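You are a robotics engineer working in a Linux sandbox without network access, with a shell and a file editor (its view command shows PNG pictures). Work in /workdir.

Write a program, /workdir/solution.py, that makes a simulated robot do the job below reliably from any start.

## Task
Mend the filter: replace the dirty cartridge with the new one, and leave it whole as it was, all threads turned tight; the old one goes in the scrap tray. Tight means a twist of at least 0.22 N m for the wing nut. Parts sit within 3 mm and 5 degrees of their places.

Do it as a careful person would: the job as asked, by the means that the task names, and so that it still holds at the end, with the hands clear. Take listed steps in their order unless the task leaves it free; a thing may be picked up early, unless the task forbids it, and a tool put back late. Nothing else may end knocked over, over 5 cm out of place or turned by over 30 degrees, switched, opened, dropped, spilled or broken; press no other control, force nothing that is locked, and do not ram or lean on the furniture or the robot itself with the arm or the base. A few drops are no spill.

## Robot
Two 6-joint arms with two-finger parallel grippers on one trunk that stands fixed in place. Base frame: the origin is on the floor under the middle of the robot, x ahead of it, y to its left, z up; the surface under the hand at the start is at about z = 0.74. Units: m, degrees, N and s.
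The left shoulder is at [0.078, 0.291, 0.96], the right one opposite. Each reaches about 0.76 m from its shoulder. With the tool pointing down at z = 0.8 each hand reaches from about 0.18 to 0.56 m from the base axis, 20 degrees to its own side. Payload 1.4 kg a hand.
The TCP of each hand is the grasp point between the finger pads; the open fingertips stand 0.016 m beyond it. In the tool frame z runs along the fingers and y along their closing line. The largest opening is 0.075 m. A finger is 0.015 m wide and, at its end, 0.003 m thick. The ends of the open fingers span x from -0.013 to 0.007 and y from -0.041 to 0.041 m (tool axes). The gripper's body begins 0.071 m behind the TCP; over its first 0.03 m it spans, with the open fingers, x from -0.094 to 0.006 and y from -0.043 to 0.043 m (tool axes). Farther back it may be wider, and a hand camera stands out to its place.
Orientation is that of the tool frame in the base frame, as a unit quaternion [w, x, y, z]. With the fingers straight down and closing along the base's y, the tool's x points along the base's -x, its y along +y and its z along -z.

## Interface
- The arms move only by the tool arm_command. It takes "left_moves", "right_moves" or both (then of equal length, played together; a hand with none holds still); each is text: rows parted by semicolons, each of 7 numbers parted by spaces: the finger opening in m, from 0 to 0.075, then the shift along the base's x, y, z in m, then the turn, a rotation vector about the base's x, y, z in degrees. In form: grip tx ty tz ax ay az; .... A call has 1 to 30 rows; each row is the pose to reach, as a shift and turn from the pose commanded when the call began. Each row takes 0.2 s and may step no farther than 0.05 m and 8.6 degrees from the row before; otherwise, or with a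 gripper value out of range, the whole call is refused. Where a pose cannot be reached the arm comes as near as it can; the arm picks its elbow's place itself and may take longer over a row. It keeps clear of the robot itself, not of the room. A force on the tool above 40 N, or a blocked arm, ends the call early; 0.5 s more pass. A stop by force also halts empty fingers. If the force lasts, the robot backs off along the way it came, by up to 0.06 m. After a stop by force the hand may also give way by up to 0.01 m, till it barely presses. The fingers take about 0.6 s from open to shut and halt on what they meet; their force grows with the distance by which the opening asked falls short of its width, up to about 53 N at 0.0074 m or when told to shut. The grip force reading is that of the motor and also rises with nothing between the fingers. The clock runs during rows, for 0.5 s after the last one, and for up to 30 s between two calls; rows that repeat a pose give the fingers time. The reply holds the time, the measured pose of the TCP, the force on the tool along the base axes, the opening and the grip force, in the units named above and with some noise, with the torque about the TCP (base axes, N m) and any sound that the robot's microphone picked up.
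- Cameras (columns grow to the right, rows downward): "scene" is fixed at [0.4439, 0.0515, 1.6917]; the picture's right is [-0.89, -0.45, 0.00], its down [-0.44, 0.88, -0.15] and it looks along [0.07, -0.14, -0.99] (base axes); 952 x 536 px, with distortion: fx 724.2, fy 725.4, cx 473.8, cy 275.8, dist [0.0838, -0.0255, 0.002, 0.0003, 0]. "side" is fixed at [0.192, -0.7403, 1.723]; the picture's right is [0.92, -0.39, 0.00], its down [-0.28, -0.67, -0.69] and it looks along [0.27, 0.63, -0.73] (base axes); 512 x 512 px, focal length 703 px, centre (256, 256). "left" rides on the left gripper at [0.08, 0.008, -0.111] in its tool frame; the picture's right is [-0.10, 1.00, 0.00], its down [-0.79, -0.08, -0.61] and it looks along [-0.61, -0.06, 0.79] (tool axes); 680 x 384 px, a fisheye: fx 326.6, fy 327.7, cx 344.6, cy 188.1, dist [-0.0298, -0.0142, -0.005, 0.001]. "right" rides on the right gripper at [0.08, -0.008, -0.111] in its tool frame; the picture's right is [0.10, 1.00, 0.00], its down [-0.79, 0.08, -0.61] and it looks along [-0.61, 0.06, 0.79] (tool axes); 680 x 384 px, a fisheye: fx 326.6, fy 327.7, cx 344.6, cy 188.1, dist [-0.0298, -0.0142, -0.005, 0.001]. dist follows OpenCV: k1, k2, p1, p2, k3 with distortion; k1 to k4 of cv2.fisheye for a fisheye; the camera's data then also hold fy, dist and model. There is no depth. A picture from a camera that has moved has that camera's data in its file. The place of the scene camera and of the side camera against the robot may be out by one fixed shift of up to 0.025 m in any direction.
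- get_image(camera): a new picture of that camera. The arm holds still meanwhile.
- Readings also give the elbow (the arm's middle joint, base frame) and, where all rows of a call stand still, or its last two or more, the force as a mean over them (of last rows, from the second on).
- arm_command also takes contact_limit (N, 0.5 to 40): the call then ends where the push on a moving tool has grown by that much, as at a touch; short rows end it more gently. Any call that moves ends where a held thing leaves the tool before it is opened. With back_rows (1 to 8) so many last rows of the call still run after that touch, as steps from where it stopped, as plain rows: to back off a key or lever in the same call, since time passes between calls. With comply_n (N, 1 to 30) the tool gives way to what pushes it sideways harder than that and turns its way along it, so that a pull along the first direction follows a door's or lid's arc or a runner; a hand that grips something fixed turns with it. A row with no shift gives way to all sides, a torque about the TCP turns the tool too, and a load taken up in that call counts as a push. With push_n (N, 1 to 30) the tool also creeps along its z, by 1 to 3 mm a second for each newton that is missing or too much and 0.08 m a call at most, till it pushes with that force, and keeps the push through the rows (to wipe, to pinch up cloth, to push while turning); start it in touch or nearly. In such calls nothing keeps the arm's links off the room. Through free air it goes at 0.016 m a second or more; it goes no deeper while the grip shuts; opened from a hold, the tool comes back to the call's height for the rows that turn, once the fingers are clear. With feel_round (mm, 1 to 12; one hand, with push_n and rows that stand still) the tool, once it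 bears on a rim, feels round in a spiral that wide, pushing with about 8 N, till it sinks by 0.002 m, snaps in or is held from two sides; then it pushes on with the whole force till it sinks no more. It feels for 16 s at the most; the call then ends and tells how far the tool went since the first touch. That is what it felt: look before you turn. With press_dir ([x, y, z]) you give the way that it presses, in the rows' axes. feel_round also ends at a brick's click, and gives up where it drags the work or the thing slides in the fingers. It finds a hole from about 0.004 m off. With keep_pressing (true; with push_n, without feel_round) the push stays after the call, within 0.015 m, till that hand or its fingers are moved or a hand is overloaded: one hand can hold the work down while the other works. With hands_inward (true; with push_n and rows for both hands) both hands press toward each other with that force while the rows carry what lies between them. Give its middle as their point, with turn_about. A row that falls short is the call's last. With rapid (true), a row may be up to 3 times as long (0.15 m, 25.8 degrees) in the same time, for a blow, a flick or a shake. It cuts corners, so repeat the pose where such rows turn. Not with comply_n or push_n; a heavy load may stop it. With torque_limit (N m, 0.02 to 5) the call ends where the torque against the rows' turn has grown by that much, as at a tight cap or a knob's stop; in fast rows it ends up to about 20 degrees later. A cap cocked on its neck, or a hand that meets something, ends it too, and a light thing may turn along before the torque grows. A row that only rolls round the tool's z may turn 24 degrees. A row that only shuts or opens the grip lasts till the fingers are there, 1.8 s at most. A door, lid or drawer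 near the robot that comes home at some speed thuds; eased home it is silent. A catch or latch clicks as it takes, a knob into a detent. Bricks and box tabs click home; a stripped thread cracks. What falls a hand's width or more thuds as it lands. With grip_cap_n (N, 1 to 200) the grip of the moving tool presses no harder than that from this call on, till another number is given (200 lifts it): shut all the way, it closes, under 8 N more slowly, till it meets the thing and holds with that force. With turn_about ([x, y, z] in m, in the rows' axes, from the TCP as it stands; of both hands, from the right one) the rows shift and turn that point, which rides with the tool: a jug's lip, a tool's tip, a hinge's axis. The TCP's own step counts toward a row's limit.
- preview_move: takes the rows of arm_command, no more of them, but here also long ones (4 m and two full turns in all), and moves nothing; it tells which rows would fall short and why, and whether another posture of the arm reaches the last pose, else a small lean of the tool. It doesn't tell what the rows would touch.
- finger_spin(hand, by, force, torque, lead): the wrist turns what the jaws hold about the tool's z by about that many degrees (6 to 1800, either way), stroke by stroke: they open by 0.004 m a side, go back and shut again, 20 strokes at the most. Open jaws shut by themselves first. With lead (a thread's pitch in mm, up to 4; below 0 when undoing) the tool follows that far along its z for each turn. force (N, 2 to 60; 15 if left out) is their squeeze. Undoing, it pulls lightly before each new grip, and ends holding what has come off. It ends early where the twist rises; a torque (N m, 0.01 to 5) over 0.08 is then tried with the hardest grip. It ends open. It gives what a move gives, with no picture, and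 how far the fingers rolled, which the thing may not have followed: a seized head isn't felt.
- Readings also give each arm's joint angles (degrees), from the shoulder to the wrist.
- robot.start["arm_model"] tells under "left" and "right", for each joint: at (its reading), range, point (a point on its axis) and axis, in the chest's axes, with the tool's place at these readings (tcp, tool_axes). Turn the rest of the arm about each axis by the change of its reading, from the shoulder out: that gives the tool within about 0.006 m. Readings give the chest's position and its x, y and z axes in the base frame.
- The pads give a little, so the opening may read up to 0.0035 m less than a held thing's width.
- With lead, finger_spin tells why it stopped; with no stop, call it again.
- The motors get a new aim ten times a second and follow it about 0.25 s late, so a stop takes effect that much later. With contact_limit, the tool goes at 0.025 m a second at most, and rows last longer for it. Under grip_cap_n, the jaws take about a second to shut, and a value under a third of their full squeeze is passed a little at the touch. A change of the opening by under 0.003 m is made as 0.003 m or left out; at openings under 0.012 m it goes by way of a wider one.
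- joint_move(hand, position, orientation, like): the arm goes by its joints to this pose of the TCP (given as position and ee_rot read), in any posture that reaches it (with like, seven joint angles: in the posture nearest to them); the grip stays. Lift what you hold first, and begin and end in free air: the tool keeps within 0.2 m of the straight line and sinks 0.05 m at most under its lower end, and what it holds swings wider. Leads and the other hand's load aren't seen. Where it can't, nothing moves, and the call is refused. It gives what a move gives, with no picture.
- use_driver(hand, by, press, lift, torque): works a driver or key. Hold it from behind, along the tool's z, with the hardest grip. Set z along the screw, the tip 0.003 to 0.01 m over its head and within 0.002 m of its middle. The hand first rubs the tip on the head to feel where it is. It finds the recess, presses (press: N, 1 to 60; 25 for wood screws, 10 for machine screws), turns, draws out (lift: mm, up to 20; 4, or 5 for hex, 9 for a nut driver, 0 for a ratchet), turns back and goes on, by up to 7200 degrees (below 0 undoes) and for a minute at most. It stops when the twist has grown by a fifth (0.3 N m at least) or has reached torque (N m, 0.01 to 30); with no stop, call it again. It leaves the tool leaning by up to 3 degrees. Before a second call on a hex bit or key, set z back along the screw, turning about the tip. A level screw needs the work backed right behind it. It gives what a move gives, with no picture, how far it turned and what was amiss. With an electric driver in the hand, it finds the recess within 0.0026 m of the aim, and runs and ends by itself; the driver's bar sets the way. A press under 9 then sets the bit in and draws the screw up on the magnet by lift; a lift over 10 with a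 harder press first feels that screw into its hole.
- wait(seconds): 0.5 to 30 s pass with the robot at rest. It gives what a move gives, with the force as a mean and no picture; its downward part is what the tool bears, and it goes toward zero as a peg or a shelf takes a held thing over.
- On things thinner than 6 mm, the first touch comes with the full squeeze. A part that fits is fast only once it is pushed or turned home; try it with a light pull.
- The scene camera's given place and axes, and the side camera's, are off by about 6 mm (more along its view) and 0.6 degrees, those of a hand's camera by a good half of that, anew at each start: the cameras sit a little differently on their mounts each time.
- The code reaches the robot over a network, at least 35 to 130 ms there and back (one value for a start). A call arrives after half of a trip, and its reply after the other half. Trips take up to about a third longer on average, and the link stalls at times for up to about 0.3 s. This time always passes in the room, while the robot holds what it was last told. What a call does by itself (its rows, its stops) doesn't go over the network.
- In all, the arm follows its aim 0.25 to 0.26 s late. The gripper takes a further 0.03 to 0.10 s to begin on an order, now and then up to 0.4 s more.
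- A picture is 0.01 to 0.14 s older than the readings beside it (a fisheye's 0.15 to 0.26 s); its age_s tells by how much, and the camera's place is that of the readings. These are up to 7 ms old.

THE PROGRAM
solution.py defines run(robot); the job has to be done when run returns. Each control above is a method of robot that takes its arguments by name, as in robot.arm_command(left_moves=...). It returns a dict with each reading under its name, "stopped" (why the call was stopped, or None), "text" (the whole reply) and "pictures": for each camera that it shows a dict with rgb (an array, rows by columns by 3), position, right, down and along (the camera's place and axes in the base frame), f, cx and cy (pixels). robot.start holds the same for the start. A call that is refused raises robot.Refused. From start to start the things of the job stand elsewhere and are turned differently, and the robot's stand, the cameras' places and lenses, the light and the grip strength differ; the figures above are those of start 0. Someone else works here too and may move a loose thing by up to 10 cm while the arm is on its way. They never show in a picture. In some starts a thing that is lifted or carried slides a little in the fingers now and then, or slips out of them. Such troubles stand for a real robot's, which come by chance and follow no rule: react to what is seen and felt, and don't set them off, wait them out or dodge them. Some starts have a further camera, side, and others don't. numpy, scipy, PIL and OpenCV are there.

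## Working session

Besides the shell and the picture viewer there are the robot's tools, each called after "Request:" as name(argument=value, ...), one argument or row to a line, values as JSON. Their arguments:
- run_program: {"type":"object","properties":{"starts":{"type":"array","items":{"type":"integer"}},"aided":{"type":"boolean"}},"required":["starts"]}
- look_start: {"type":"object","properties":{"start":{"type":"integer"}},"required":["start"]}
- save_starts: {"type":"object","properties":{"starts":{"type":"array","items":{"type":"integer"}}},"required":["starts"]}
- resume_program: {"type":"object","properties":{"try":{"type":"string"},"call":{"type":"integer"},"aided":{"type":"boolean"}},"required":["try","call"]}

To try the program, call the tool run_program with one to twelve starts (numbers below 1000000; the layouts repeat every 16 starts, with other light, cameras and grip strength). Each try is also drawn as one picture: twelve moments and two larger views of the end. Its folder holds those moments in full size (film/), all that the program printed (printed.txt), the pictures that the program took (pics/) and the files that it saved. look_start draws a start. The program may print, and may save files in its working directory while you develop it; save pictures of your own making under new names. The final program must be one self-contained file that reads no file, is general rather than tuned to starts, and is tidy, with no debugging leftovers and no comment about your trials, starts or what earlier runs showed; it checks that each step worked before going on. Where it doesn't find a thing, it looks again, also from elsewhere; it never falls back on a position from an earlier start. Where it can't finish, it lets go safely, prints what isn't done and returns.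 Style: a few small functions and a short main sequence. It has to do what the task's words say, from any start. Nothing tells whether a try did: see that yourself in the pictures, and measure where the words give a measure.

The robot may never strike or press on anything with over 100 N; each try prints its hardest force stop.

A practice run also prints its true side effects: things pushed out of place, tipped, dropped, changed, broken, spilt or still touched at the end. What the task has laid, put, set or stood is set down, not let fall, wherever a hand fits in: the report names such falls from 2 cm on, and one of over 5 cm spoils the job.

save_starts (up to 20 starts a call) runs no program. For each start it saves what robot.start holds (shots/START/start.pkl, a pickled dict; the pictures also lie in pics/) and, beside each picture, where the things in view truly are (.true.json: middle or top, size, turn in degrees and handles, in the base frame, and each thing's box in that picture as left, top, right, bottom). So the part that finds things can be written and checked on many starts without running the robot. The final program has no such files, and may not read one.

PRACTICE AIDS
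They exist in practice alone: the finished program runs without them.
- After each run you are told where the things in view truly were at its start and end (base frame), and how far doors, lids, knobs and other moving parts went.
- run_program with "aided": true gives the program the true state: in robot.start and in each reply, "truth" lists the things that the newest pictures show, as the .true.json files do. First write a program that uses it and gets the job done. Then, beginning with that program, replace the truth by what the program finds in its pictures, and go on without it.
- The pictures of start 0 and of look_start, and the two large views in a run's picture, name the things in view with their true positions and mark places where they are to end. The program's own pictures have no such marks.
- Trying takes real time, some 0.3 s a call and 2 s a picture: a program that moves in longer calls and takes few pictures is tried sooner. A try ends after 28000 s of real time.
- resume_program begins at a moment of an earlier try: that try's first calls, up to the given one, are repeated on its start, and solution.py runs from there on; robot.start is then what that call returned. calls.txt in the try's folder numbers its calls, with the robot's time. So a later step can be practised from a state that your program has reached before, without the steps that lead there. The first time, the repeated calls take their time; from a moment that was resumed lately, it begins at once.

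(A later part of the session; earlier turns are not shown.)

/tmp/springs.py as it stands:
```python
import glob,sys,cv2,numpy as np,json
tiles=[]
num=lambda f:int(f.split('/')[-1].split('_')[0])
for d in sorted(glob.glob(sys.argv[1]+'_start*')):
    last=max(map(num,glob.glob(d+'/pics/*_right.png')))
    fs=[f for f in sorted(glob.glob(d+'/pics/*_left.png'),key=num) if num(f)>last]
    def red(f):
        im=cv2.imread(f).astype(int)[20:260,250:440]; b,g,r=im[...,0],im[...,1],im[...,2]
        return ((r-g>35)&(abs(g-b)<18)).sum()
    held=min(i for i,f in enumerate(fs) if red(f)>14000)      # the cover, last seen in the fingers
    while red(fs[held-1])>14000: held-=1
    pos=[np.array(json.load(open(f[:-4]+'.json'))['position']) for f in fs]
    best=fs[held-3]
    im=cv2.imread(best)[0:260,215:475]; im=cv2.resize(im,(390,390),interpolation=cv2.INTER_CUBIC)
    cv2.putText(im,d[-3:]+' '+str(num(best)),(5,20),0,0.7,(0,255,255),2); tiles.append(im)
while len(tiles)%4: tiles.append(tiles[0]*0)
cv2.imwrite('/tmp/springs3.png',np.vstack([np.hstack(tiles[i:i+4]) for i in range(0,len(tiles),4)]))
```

View /tmp/a.png

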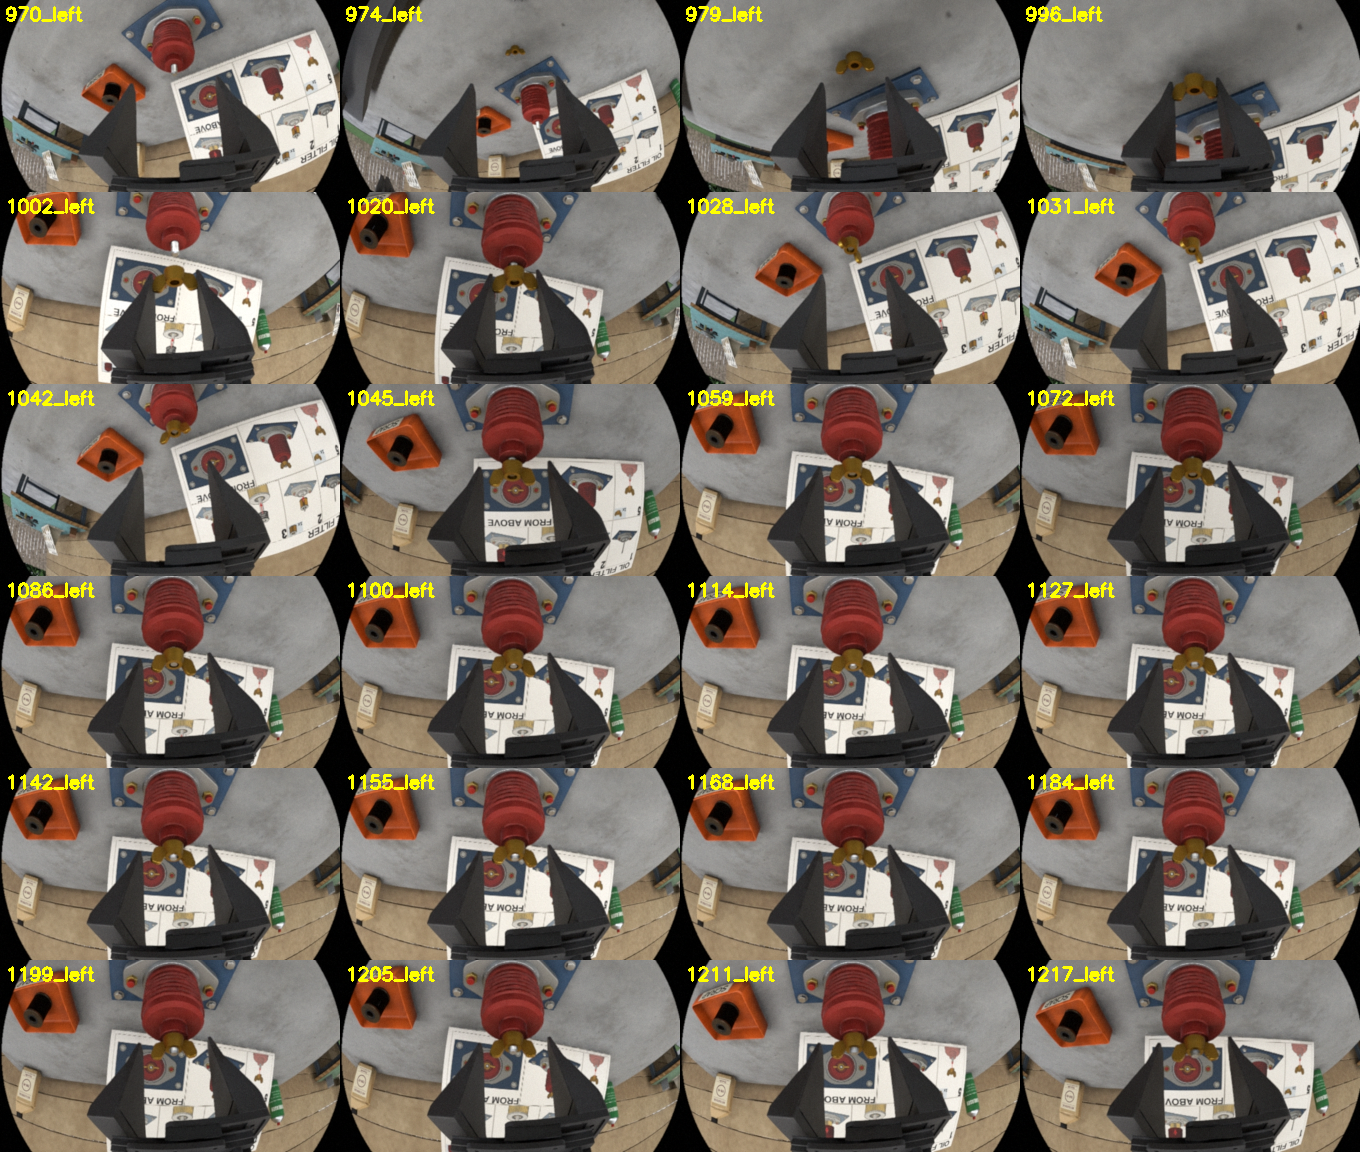

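View /tmp/b.png

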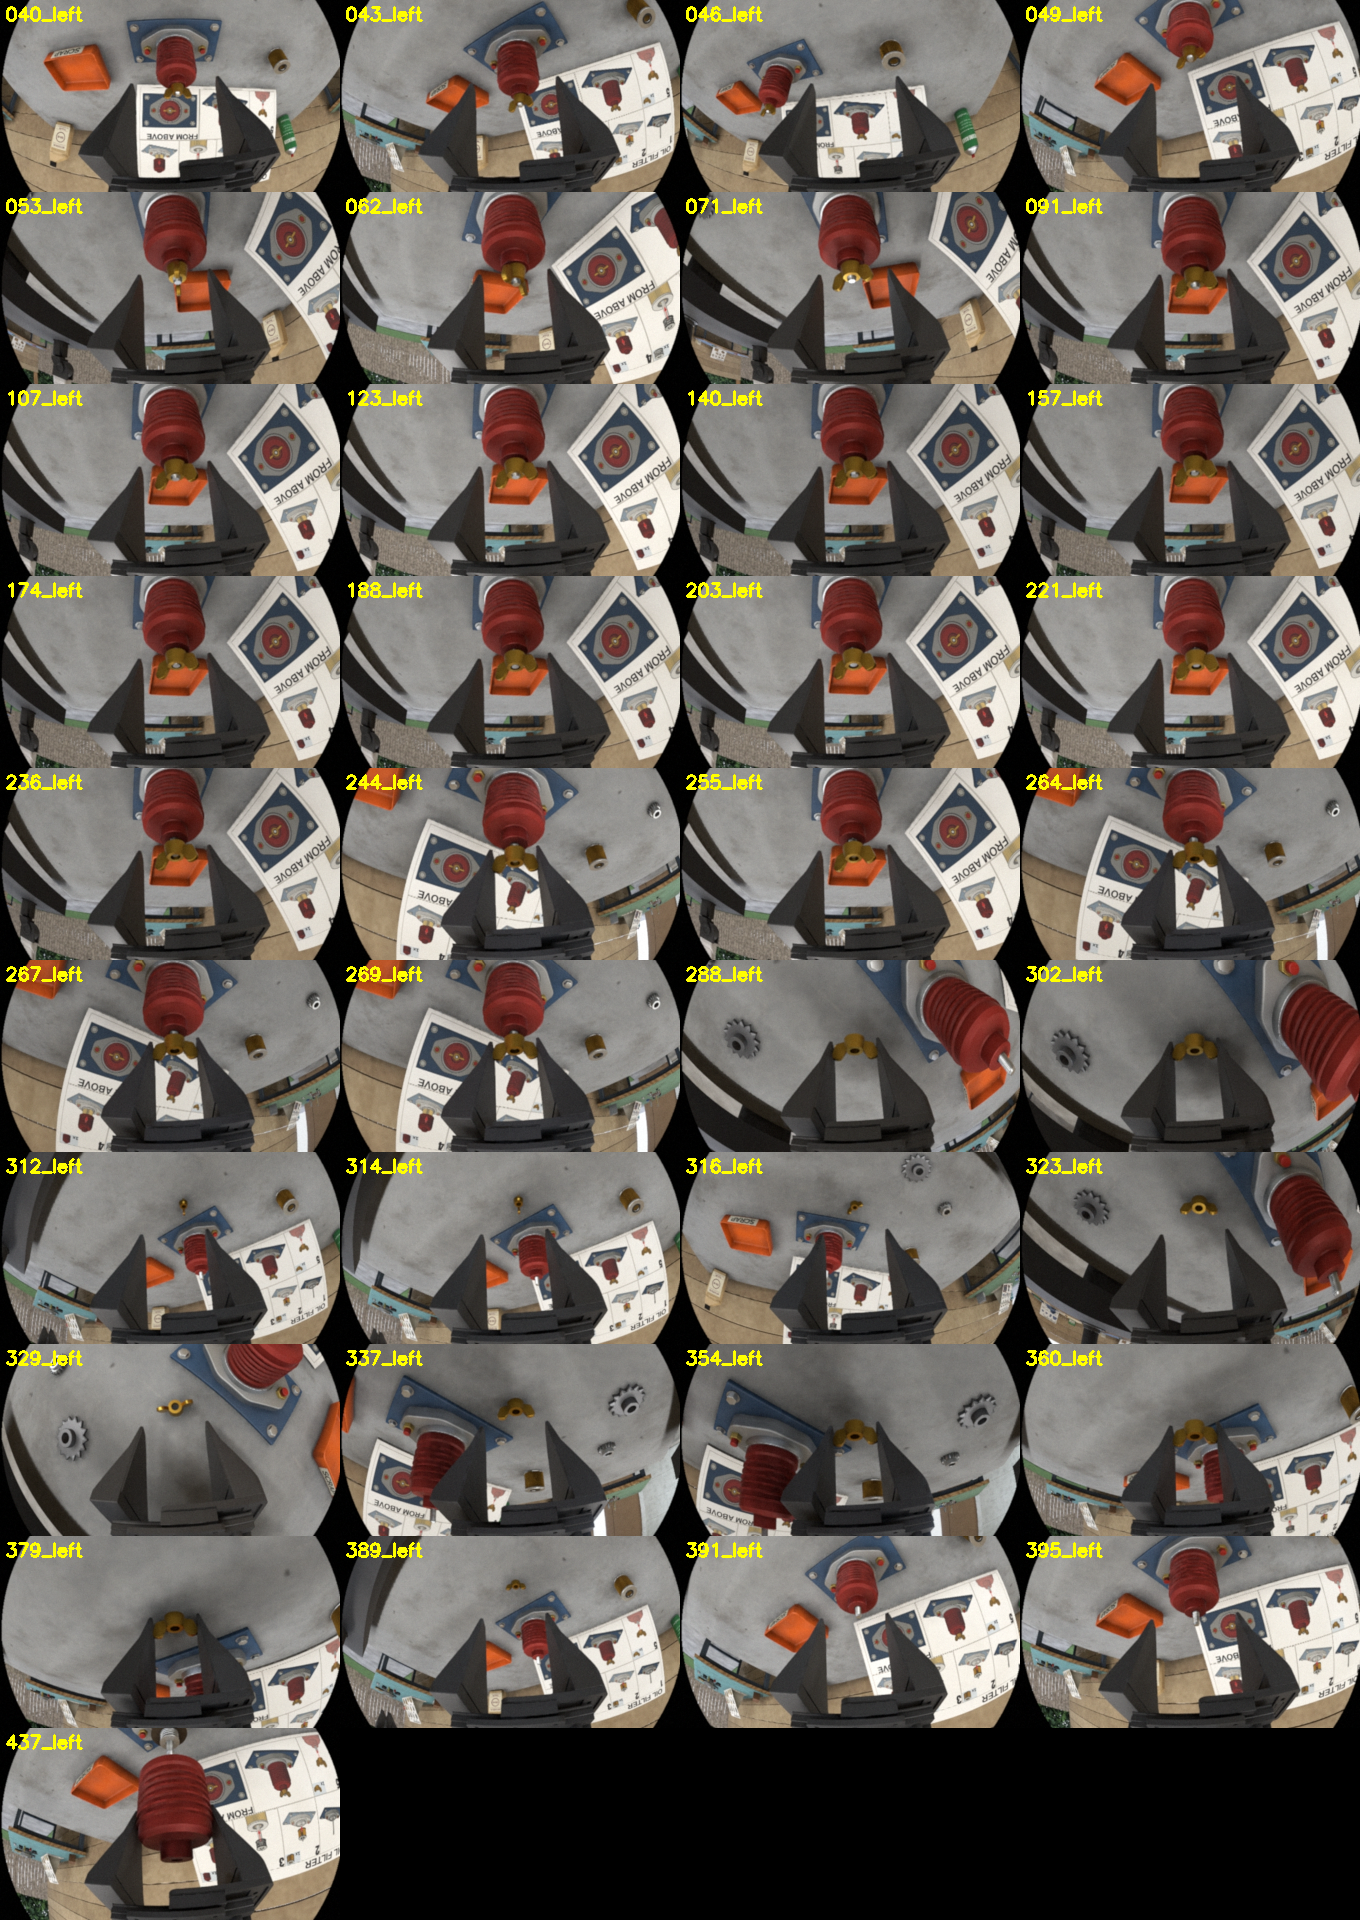

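```bash
cd /workdir/runs; cat > /tmp/pick.py <<'E'
import cv2,sys,numpy as np,glob
t=[]
for a in sys.argv[1:]:
    run,ns=a.split(':')
    for n in ns.split(','):
        f=glob.glob(f'/workdir/runs/{run}/pics/{int(n):03d}_*.png')[0]
        im=cv2.resize(cv2.imread(f),(340,192)); cv2.putText(im,run[-3:]+' '+n,(5,20),0,0.6,(0,255,255),2); t.append(im)
while len(t)%4: t.append(t[0]*0)
cv2.imwrite('/tmp/slip.png',np.vstack([np.hstack(t[i:i+4]) for i in range(0,len(t),4)]))
E
python3 /tmp/pick.py 041_start201:306,343,348,392 041_start201:439,469,476,484 041_start203:307,349,356,365 041_start203:645,651,657,678 041_start208:406,436,441,473 041_start208:813,820,825,849; sed -n 255,285p 041_start202/calls.txt | tr '\n' ';'
```

```text
255 469.7 s arm_command;256 470.7 s arm_command;257 471.7 s arm_command;258 472.7 s arm_command;259 473.8 s arm_command;260 473.9 s get_image;261 475.7 s arm_command;262 476.9 s arm_command;263 477.9 s arm_command;264 478.9 s arm_command;265 480.0 s arm_command;266 481.9 s arm_command;267 485.9 s arm_command;268 486.9 s arm_command;269 487.1 s get_image;270 489.2 s arm_command;271 489.3 s get_image;272 492.5 s arm_command;273 492.6 s get_image;274 495.8 s preview_move;275 496.8 s arm_command;276 499.8 s arm_command;277 503.6 s arm_command;278 505.2 s arm_command;279 505.4 s get_image;280 508.4 s preview_move;281 509.4 s arm_command;282 511.0 s arm_command;283 513.8 s arm_command;284 515.7 s arm_command;285 515.8 s get_image;
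```

View /tmp/slip.png

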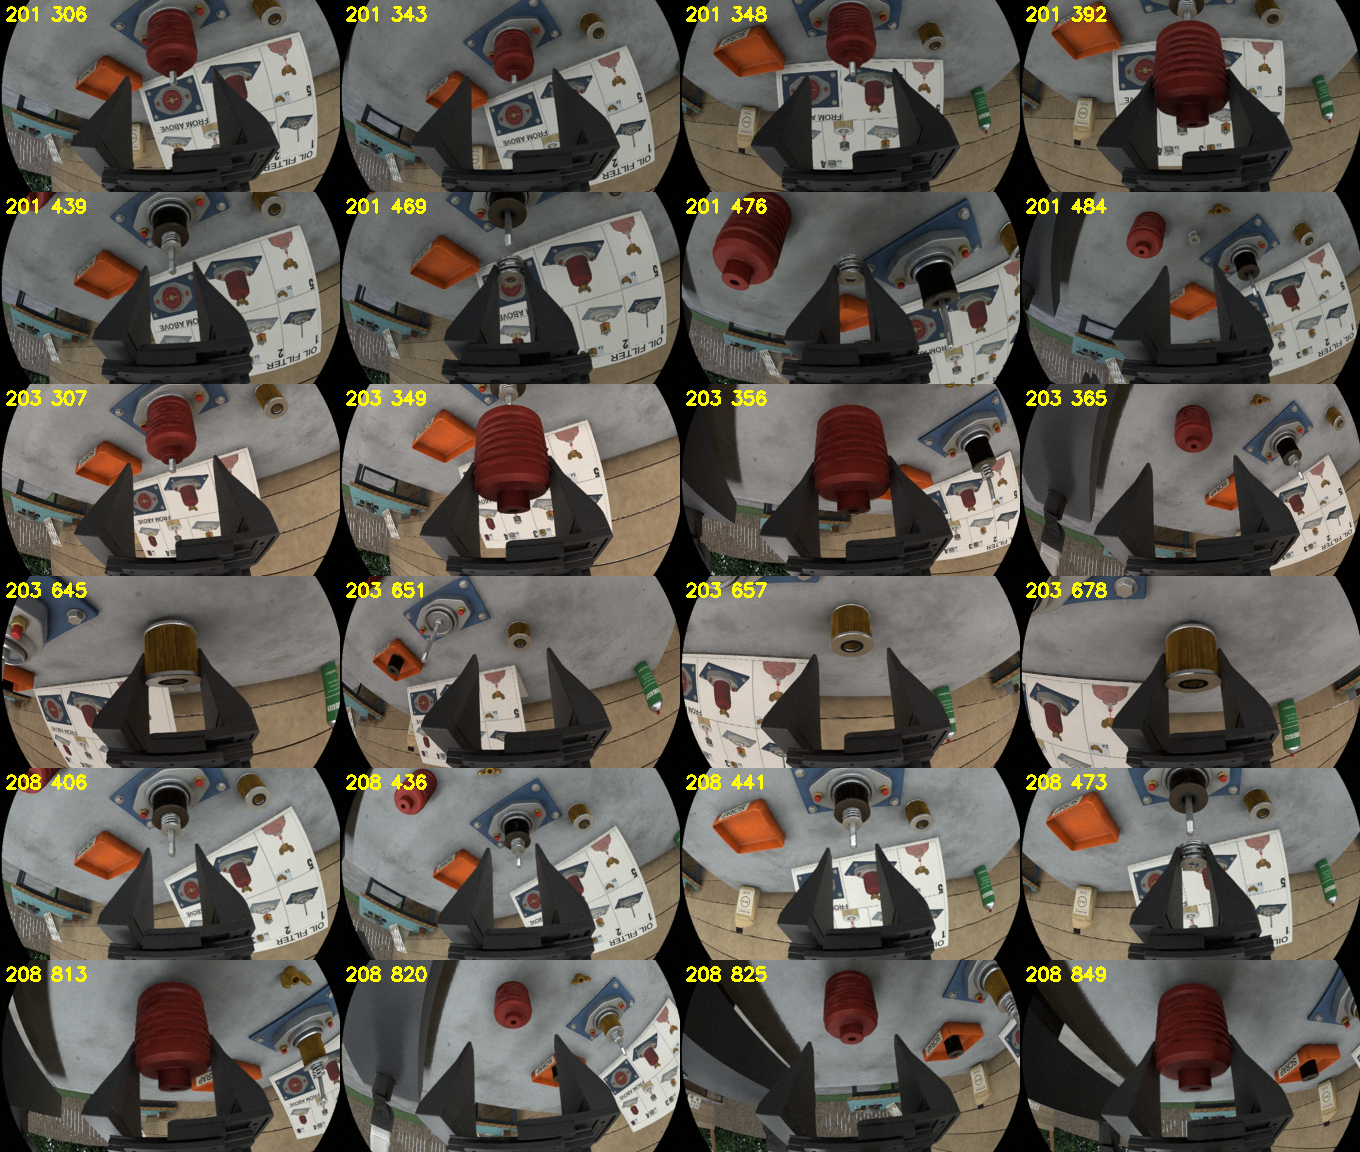

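Request:
run_program(
  starts=[212,213,214,215,8101,41782,90210,250007,333336,604819,777781,918274],
)

```text
start 212: the program ran to its end; ended at 1484 s after 1020 calls; force stops 0; side effects: none; picture: runs/042_start212/film.png
truly, at the start (base frame, m): new cartridge middle [0.549, 0.234, 0.762], turned -82.0 degrees; finned filter cover middle [0.5, 0.05, 0.81], turned -90.0 degrees; wing nut middle [0.5, 0.05, 0.861], turned -90.0 degrees; scrap top [0.55, -0.18, 0.744], turned -90.0 degrees; front sprocket middle [0.28, 0.17, 0.748], turned -78.0 degrees; smallest silver gear middle [0.34, 0.29, 0.749], turned -94.0 degrees; scrap tray middle [0.55, -0.18, 0.756], turned -90.0 degrees
truly, at the end (base frame, m): new cartridge middle [0.5, 0.05, 0.792], turned -105.0 degrees; finned filter cover middle [0.5, 0.05, 0.81], turned -85.0 degrees; wing nut middle [0.5, 0.05, 0.861], turned -92.0 degrees; dirty cartridge middle [0.551, -0.178, 0.766], turned -114.0 degrees; scrap top [0.55, -0.18, 0.744], turned -90.0 degrees; smallest silver gear middle [0.34, 0.29, 0.749], turned -94.0 degrees; front sprocket middle [0.28, 0.17, 0.748], turned -78.0 degrees; scrap tray middle [0.55, -0.18, 0.756], turned -90.0 degrees

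start 213: the program ran to its end; ended at 1523 s after 1033 calls; force stops 0; side effects: none; picture: runs/042_start213/film.png
truly, at the start (base frame, m): new cartridge middle [0.454, 0.205, 0.762], turned -119.0 degrees; finned filter cover middle [0.5, 0.05, 0.81], turned -90.0 degrees; wing nut middle [0.5, 0.05, 0.861], turned -90.0 degrees; scrap top [0.55, -0.18, 0.744], turned -90.0 degrees; front sprocket middle [0.28, 0.17, 0.748], turned -78.0 degrees; smallest silver gear middle [0.34, 0.29, 0.749], turned -94.0 degrees; scrap tray middle [0.55, -0.18, 0.756], turned -90.0 degrees
truly, at the end (base frame, m): new cartridge middle [0.5, 0.05, 0.792], turned -136.0 degrees; finned filter cover middle [0.5, 0.05, 0.81], turned -91.0 degrees; wing nut middle [0.5, 0.05, 0.861], turned -91.0 degrees; dirty cartridge middle [0.553, -0.177, 0.766], turned -114.0 degrees; scrap top [0.55, -0.18, 0.744], turned -90.0 degrees; smallest silver gear middle [0.34, 0.29, 0.749], turned -94.0 degrees; front sprocket middle [0.28, 0.17, 0.748], turned -78.0 degrees; scrap tray middle [0.55, -0.18, 0.756], turned -90.0 degrees

start 214: the program ran to its end; ended at 1490 s after 1048 calls; force stops 0; side effects: none; picture: runs/042_start214/film.png
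truly, at the start (base frame, m): new cartridge middle [0.488, 0.235, 0.762], turned -104.0 degrees; finned filter cover middle [0.5, 0.05, 0.81], turned -90.0 degrees; wing nut middle [0.5, 0.05, 0.861], turned -90.0 degrees; scrap top [0.55, -0.18, 0.744], turned -90.0 degrees; front sprocket middle [0.28, 0.17, 0.748], turned -78.0 degrees; smallest silver gear middle [0.34, 0.29, 0.749], turned -94.0 degrees; scrap tray middle [0.55, -0.18, 0.756], turned -90.0 degrees
truly, at the end (base frame, m): new cartridge middle [0.5, 0.05, 0.792], turned -124.0 degrees; finned filter cover middle [0.5, 0.05, 0.81], turned -91.0 degrees; wing nut middle [0.5, 0.05, 0.861], turned -93.0 degrees; dirty cartridge middle [0.552, -0.179, 0.766], turned -111.0 degrees; scrap top [0.55, -0.18, 0.744], turned -90.0 degrees; smallest silver gear middle [0.34, 0.29, 0.749], turned -94.0 degrees; front sprocket middle [0.28, 0.17, 0.748], turned -78.0 degrees; scrap tray middle [0.55, -0.18, 0.756], turned -90.0 degrees

start 215: the program ran to its end; ended at 1469 s after 1032 calls; force stops 0; side effects: none; picture: runs/042_start215/film.png
truly, at the start (base frame, m): new cartridge middle [0.532, 0.247, 0.762], turned -103.0 degrees; finned filter cover middle [0.5, 0.05, 0.81], turned -90.0 degrees; wing nut middle [0.5, 0.05, 0.861], turned -90.0 degrees; scrap top [0.55, -0.18, 0.744], turned -90.0 degrees; scrap tray middle [0.55, -0.18, 0.756], turned -90.0 degrees; front sprocket middle [0.28, 0.17, 0.748], turned -78.0 degrees; smallest silver gear middle [0.34, 0.29, 0.749], turned -94.0 degrees
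truly, at the end (base frame, m): new cartridge middle [0.5, 0.05, 0.792], turned -129.0 degrees; finned filter cover middle [0.5, 0.05, 0.81], turned -91.0 degrees; wing nut middle [0.5, 0.05, 0.861], turned -91.0 degrees; dirty cartridge middle [0.552, -0.178, 0.766], turned -114.0 degrees; scrap top [0.55, -0.18, 0.744], turned -90.0 degrees; smallest silver gear middle [0.34, 0.29, 0.749], turned -94.0 degrees; front sprocket middle [0.28, 0.17, 0.748], turned -78.0 degrees; scrap tray middle [0.55, -0.18, 0.756], turned -90.0 degrees

start 8101: the program ran to its end; ended at 1476 s after 1007 calls; force stops 0; side effects: none; picture: runs/042_start8101/film.png
truly, at the start (base frame, m): new cartridge middle [0.454, 0.205, 0.762], turned -119.0 degrees; finned filter cover middle [0.5, 0.05, 0.81], turned -90.0 degrees; wing nut middle [0.5, 0.05, 0.861], turned -90.0 degrees; scrap top [0.55, -0.18, 0.744], turned -90.0 degrees; front sprocket middle [0.28, 0.17, 0.748], turned -78.0 degrees; smallest silver gear middle [0.34, 0.29, 0.749], turned -94.0 degrees; scrap tray middle [0.55, -0.18, 0.756], turned -90.0 degrees
truly, at the end (base frame, m): new cartridge middle [0.5, 0.05, 0.792], turned -136.0 degrees; finned filter cover middle [0.5, 0.05, 0.81], turned -90.0 degrees; wing nut middle [0.5, 0.05, 0.861], turned -94.0 degrees; dirty cartridge middle [0.55, -0.178, 0.766], turned -114.0 degrees; scrap top [0.55, -0.18, 0.744], turned -90.0 degrees; smallest silver gear middle [0.34, 0.29, 0.749], turned -94.0 degrees; front sprocket middle [0.28, 0.17, 0.748], turned -78.0 degrees; scrap tray middle [0.55, -0.18, 0.756], turned -90.0 degrees

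start 41782: the program ran to its end; ended at 1572 s after 1049 calls; force stops 0; side effects: none; picture: runs/042_start41782/film.png
truly, at the start (base frame, m): new cartridge middle [0.488, 0.235, 0.762], turned -104.0 degrees; finned filter cover middle [0.5, 0.05, 0.81], turned -90.0 degrees; wing nut middle [0.5, 0.05, 0.861], turned -90.0 degrees; scrap top [0.55, -0.18, 0.744], turned -90.0 degrees; front sprocket middle [0.28, 0.17, 0.748], turned -78.0 degrees; smallest silver gear middle [0.34, 0.29, 0.749], turned -94.0 degrees; scrap tray middle [0.55, -0.18, 0.756], turned -90.0 degrees
truly, at the end (base frame, m): new cartridge middle [0.5, 0.05, 0.792], turned -164.0 degrees; finned filter cover middle [0.501, 0.05, 0.81], turned -91.0 degrees; wing nut middle [0.5, 0.05, 0.861], turned -90.0 degrees; dirty cartridge middle [0.554, -0.178, 0.766], turned -115.0 degrees; scrap top [0.55, -0.18, 0.744], turned -90.0 degrees; smallest silver gear middle [0.34, 0.29, 0.749], turned -94.0 degrees; front sprocket middle [0.28, 0.17, 0.748], turned -78.0 degrees; scrap tray middle [0.55, -0.18, 0.756], turned -90.0 degrees
Trying again: stopped in row 3 (left hand): the held thing left the tool; the commanded pose is now the measured one.

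start 90210: the program ran to its end; ended at 1593 s after 1069 calls; force stops 0; side effects: none; picture: runs/042_start90210/film.png
truly, at the start (base frame, m): new cartridge middle [0.437, 0.225, 0.762], turned -118.0 degrees; finned filter cover middle [0.5, 0.05, 0.81], turned -90.0 degrees; wing nut middle [0.5, 0.05, 0.861], turned -90.0 degrees; scrap top [0.55, -0.18, 0.744], turned -90.0 degrees; front sprocket middle [0.28, 0.17, 0.748], turned -78.0 degrees; smallest silver gear middle [0.34, 0.29, 0.749], turned -94.0 degrees; scrap tray middle [0.55, -0.18, 0.756], turned -90.0 degrees
truly, at the end (base frame, m): new cartridge middle [0.5, 0.049, 0.792], turned -135.0 degrees; finned filter cover middle [0.5, 0.05, 0.81], turned -82.0 degrees; wing nut middle [0.5, 0.05, 0.861], turned -92.0 degrees; dirty cartridge middle [0.554, -0.179, 0.766], turned -95.0 degrees; scrap top [0.55, -0.18, 0.744], turned -90.0 degrees; smallest silver gear middle [0.34, 0.29, 0.749], turned -94.0 degrees; front sprocket middle [0.28, 0.17, 0.748], turned -78.0 degrees; scrap tray middle [0.55, -0.18, 0.756], turned -90.0 degrees
Trying again: the dirty cartridge is not in the fingers.

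start 250007: the program ran to its end; ended at 1801 s after 1223 calls; force stops 0; side effects: none; picture: runs/042_start250007/film.png
truly, at the start (base frame, m): new cartridge middle [0.532, 0.247, 0.762], turned -103.0 degrees; finned filter cover middle [0.5, 0.05, 0.81], turned -90.0 degrees; wing nut middle [0.5, 0.05, 0.861], turned -90.0 degrees; scrap top [0.55, -0.18, 0.744], turned -90.0 degrees; front sprocket middle [0.28, 0.17, 0.748], turned -78.0 degrees; smallest silver gear middle [0.34, 0.29, 0.749], turned -94.0 degrees; scrap tray middle [0.55, -0.18, 0.756], turned -90.0 degrees
truly, at the end (base frame, m): new cartridge middle [0.5, 0.05, 0.792], turned -124.0 degrees; finned filter cover middle [0.5, 0.05, 0.81], turned 159.0 degrees; wing nut middle [0.5, 0.05, 0.861], turned -94.0 degrees; dirty cartridge middle [0.552, -0.178, 0.766], turned -114.0 degrees; scrap top [0.55, -0.18, 0.744], turned -90.0 degrees; smallest silver gear middle [0.34, 0.29, 0.749], turned -94.0 degrees; front sprocket middle [0.28, 0.17, 0.748], turned -78.0 degrees; scrap tray middle [0.55, -0.18, 0.756], turned -90.0 degrees
Trying again: stopped in row 5 (left hand): the held thing left the tool; the commanded pose is now the measured one.
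Trying again: the cover is no longer where it was.

start 333336: the program ran to its end; ended at 1500 s after 1028 calls; force stops 0; side effects: none; picture: runs/042_start333336/film.png
truly, at the start (base frame, m): new cartridge middle [0.53, 0.274, 0.762], turned -89.0 degrees; finned filter cover middle [0.5, 0.05, 0.81], turned -90.0 degrees; wing nut middle [0.5, 0.05, 0.861], turned -90.0 degrees; scrap top [0.55, -0.18, 0.744], turned -90.0 degrees; scrap tray middle [0.55, -0.18, 0.756], turned -90.0 degrees; front sprocket middle [0.28, 0.17, 0.748], turned -78.0 degrees; smallest silver gear middle [0.34, 0.29, 0.749], turned -94.0 degrees
truly, at the end (base frame, m): new cartridge middle [0.5, 0.05, 0.792], turned -115.0 degrees; finned filter cover middle [0.5, 0.05, 0.81], turned -90.0 degrees; wing nut middle [0.5, 0.05, 0.861], turned -92.0 degrees; dirty cartridge middle [0.551, -0.178, 0.766], turned -114.0 degrees; scrap top [0.55, -0.18, 0.744], turned -90.0 degrees; smallest silver gear middle [0.34, 0.29, 0.749], turned -94.0 degrees; front sprocket middle [0.28, 0.17, 0.748], turned -78.0 degrees; scrap tray middle [0.55, -0.18, 0.756], turned -90.0 degrees

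start 604819: the program ran to its end; ended at 1458 s after 1024 calls; force stops 0; side effects: none; picture: runs/042_start604819/film.png
truly, at the start (base frame, m): new cartridge middle [0.408, 0.222, 0.762], turned -56.0 degrees; finned filter cover middle [0.5, 0.1, 0.81], turned -90.0 degrees; wing nut middle [0.5, 0.1, 0.861], turned -90.0 degrees; scrap top [0.55, -0.13, 0.744], turned -90.0 degrees; scrap tray middle [0.55, -0.13, 0.756], turned -90.0 degrees; front sprocket middle [0.28, 0.22, 0.748], turned -78.0 degrees; smallest silver gear middle [0.34, 0.34, 0.749], turned -94.0 degrees
truly, at the end (base frame, m): new cartridge middle [0.5, 0.1, 0.792], turned -68.0 degrees; finned filter cover middle [0.5, 0.1, 0.81], turned -92.0 degrees; wing nut middle [0.5, 0.1, 0.861], turned -90.0 degrees; dirty cartridge middle [0.552, -0.126, 0.766], turned -112.0 degrees; scrap top [0.55, -0.13, 0.744], turned -90.0 degrees; smallest silver gear middle [0.34, 0.34, 0.749], turned -94.0 degrees; front sprocket middle [0.28, 0.22, 0.748], turned -78.0 degrees; scrap tray middle [0.55, -0.13, 0.756], turned -90.0 degrees

start 777781: the program ran to its end; ended at 1505 s after 1014 calls; force stops 0; side effects: none; picture: runs/042_start777781/film.png
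truly, at the start (base frame, m): new cartridge middle [0.454, 0.205, 0.762], turned -119.0 degrees; finned filter cover middle [0.5, 0.05, 0.81], turned -90.0 degrees; wing nut middle [0.5, 0.05, 0.861], turned -90.0 degrees; scrap top [0.55, -0.18, 0.744], turned -90.0 degrees; front sprocket middle [0.28, 0.17, 0.748], turned -78.0 degrees; smallest silver gear middle [0.34, 0.29, 0.749], turned -94.0 degrees; scrap tray middle [0.55, -0.18, 0.756], turned -90.0 degrees
truly, at the end (base frame, m): new cartridge middle [0.5, 0.05, 0.792], turned -136.0 degrees; finned filter cover middle [0.5, 0.05, 0.81], turned -92.0 degrees; wing nut middle [0.5, 0.05, 0.861], turned -95.0 degrees; dirty cartridge middle [0.552, -0.178, 0.766], turned -114.0 degrees; scrap top [0.55, -0.18, 0.744], turned -90.0 degrees; smallest silver gear middle [0.34, 0.29, 0.749], turned -94.0 degrees; front sprocket middle [0.28, 0.17, 0.748], turned -78.0 degrees; scrap tray middle [0.55, -0.18, 0.756], turned -90.0 degrees

start 918274: the program ran to its end; ended at 1595 s after 1035 calls; force stops 0; side effects: none; picture: runs/042_start918274/film.png
truly, at the start (base frame, m): new cartridge middle [0.437, 0.225, 0.762], turned -118.0 degrees; finned filter cover middle [0.5, 0.05, 0.81], turned -90.0 degrees; wing nut middle [0.5, 0.05, 0.861], turned -90.0 degrees; scrap top [0.55, -0.18, 0.744], turned -90.0 degrees; front sprocket middle [0.28, 0.17, 0.748], turned -78.0 degrees; smallest silver gear middle [0.34, 0.29, 0.749], turned -94.0 degrees; scrap tray middle [0.55, -0.18, 0.756], turned -90.0 degrees
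truly, at the end (base frame, m): new cartridge middle [0.5, 0.05, 0.792], turned -135.0 degrees; finned filter cover middle [0.5, 0.051, 0.81], turned -91.0 degrees; wing nut middle [0.5, 0.05, 0.861], turned -91.0 degrees; dirty cartridge middle [0.553, -0.178, 0.766], turned -113.0 degrees; scrap top [0.55, -0.18, 0.744], turned -90.0 degrees; smallest silver gear middle [0.34, 0.29, 0.749], turned -94.0 degrees; front sprocket middle [0.28, 0.17, 0.748], turned -78.0 degrees; scrap tray middle [0.55, -0.18, 0.756], turned -90.0 degrees
```

```bash
cd /workdir/runs; python3 /tmp/springs.py 042; cmp ../solution.py ../dev/final_v10.py && cmp ../solution.py 042_start212/solution.py && echo same; for s in 41782 90210 250007; do echo; echo $s; ls 042_start$s/pics | grep png | sort -n | sed 's/.png//;s/_left//;s/_right/R/' | tr '\n' ' '; done
```

```text
same

41782
000 000R 000_scene 000_side 006_scene 011R 013R 017R 021R 024R 031 033 037 041 044 048 053 057 065 077 094 112 131 145 161 176 194 210 226 241 250 260 269 272 276 284 304 313 315 319 361 368 387 400 403 407 438 444 464 473 479R 482R 487R 538R 546R 566R 577R 580R 584 590 609 615 620 641 647 675 692 701 704 710 727 733 764 773 776 781 807 815 835 862 874 877 882 898 904 919 927 929 938 953 967 982 996 1012 1026 1038 1053 1065 1078 1091 1098 1103 1108 
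90210
000 000R 000_scene 000_side 005_scene 008R 011R 014R 018R 021R 028 030 034 037 041 043 048 052 060 070 087 105 121 137 153 169 183 197 212 226 234 244 252 255 260 266 285 295 298 302 344 351 368 381 384 388 419 426 444 453 459R 461R 466R 516R 520R 525R 530R 534R 584R 590R 614R 625R 628R 633 638 658 664 692 710 720 724 729 747 753 784 793 796 801 825 833 850 876 889 891 896 911 917 934 943 945 954 968 982 995 1009 1022 1035 1048 1060 1073 1087 1100 1106 1113 1119 1122 1127 
250007
000 000R 000_scene 000_side 006_scene 009R 012R 015R 019R 022R 029 031 035 038 042 045 050 054 063 073 089 108 123 138 152 169 184 200 215 231 240 250 257 260 263 270 289 298 302 306 348 360 362 365 367 371 374 376 379 382 385 389 392 396 399 402 405 409 414 417 420 422 424 427 431 434 437 440 444 450 455 457 460 464 470 487 498 516 528 532 562 572 592 605 608 612 642 648 668 677 681R 684R 689R 740R 747R 767R 778R 781R 786 791 811 818 843 862 871 874 879 896 902 914 919 945 953 956 961 987 996 1014 1038 1051 1053 1058 1075 1081 1094 1102 1104 1113 1126 1139 1153 1166 1178 1192 1205 1218 1232 1245 1261 1270 1276 1283 
```

View /tmp/springs3.png

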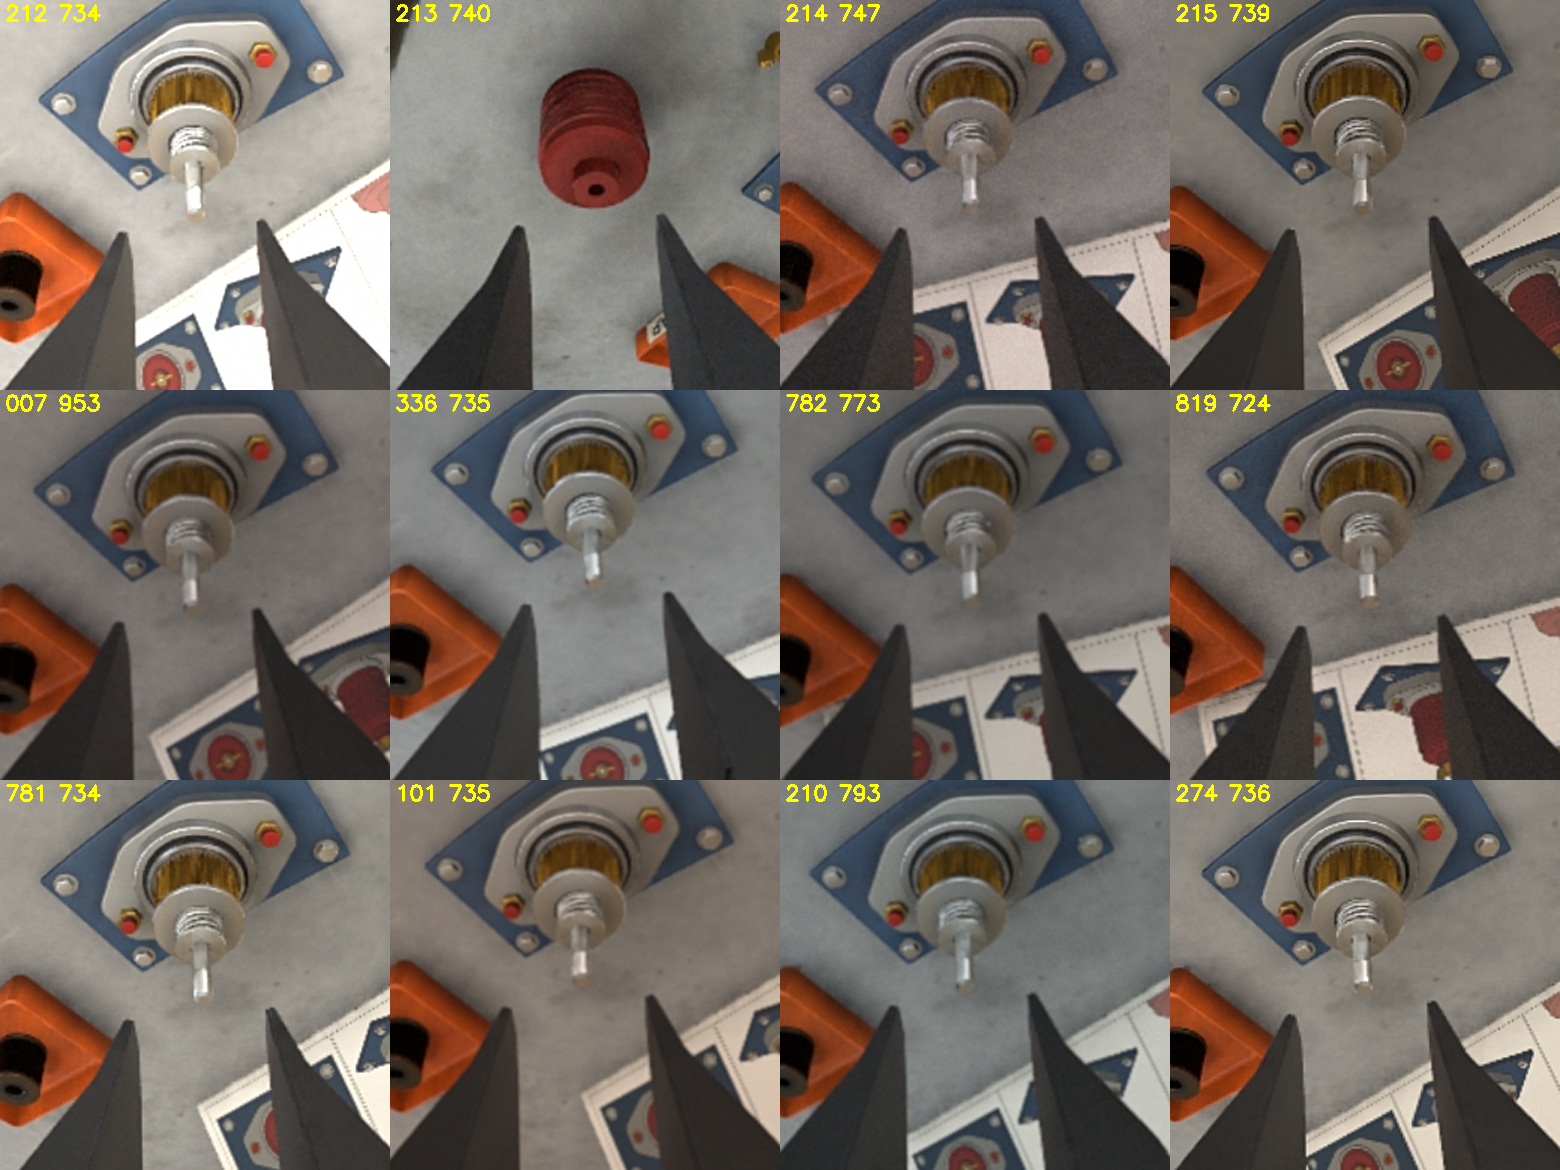

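```bash
cd /workdir/runs; n=$(ls 042_start213/pics | grep png | sort -n | sed 's/_.*//' | awk '$1>690 && $1<775' | tail -5 | head -4 | tr '\n' ',' | sed 's/,$//'); echo $n; python3 /tmp/pick.py 042_start213:$n 042_start41782:609,615,620,641 042_start90210:466,516,520,530 042_start250007:348,360,362,365,444,450,455,464,470,487,498,516,528,532,562,572
```

```text
728,737,740,745
```

View /tmp/slip.png

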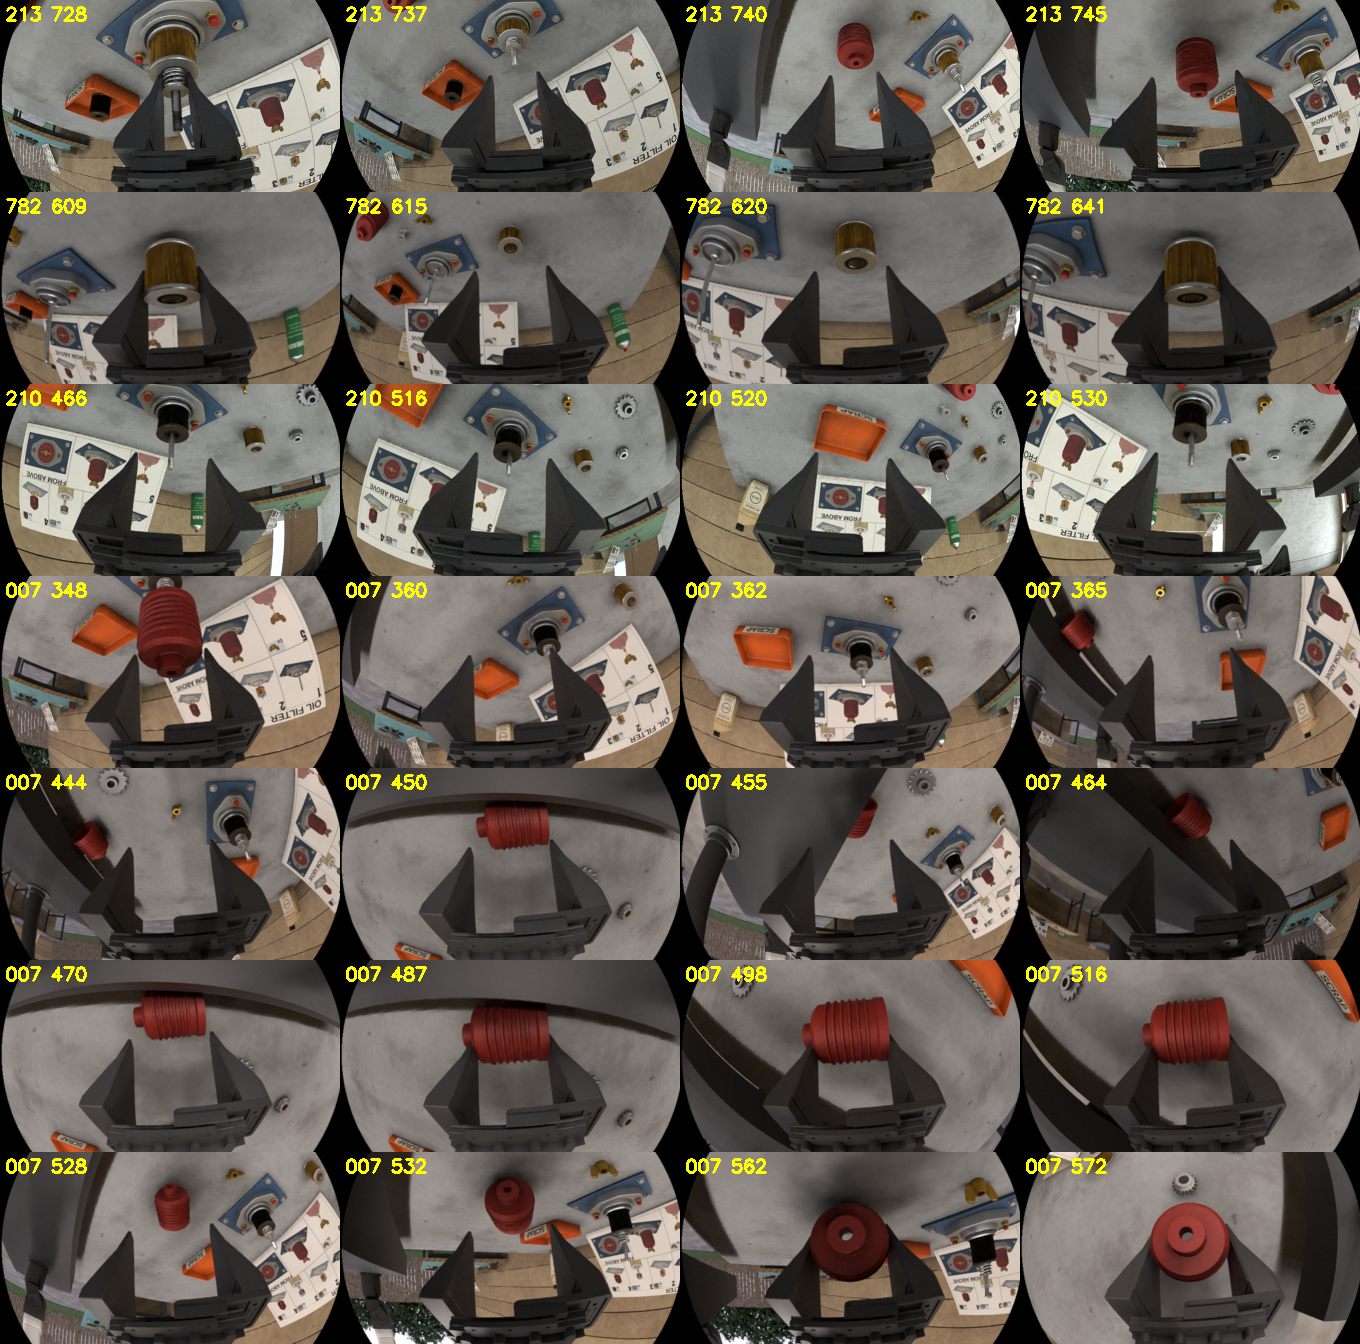

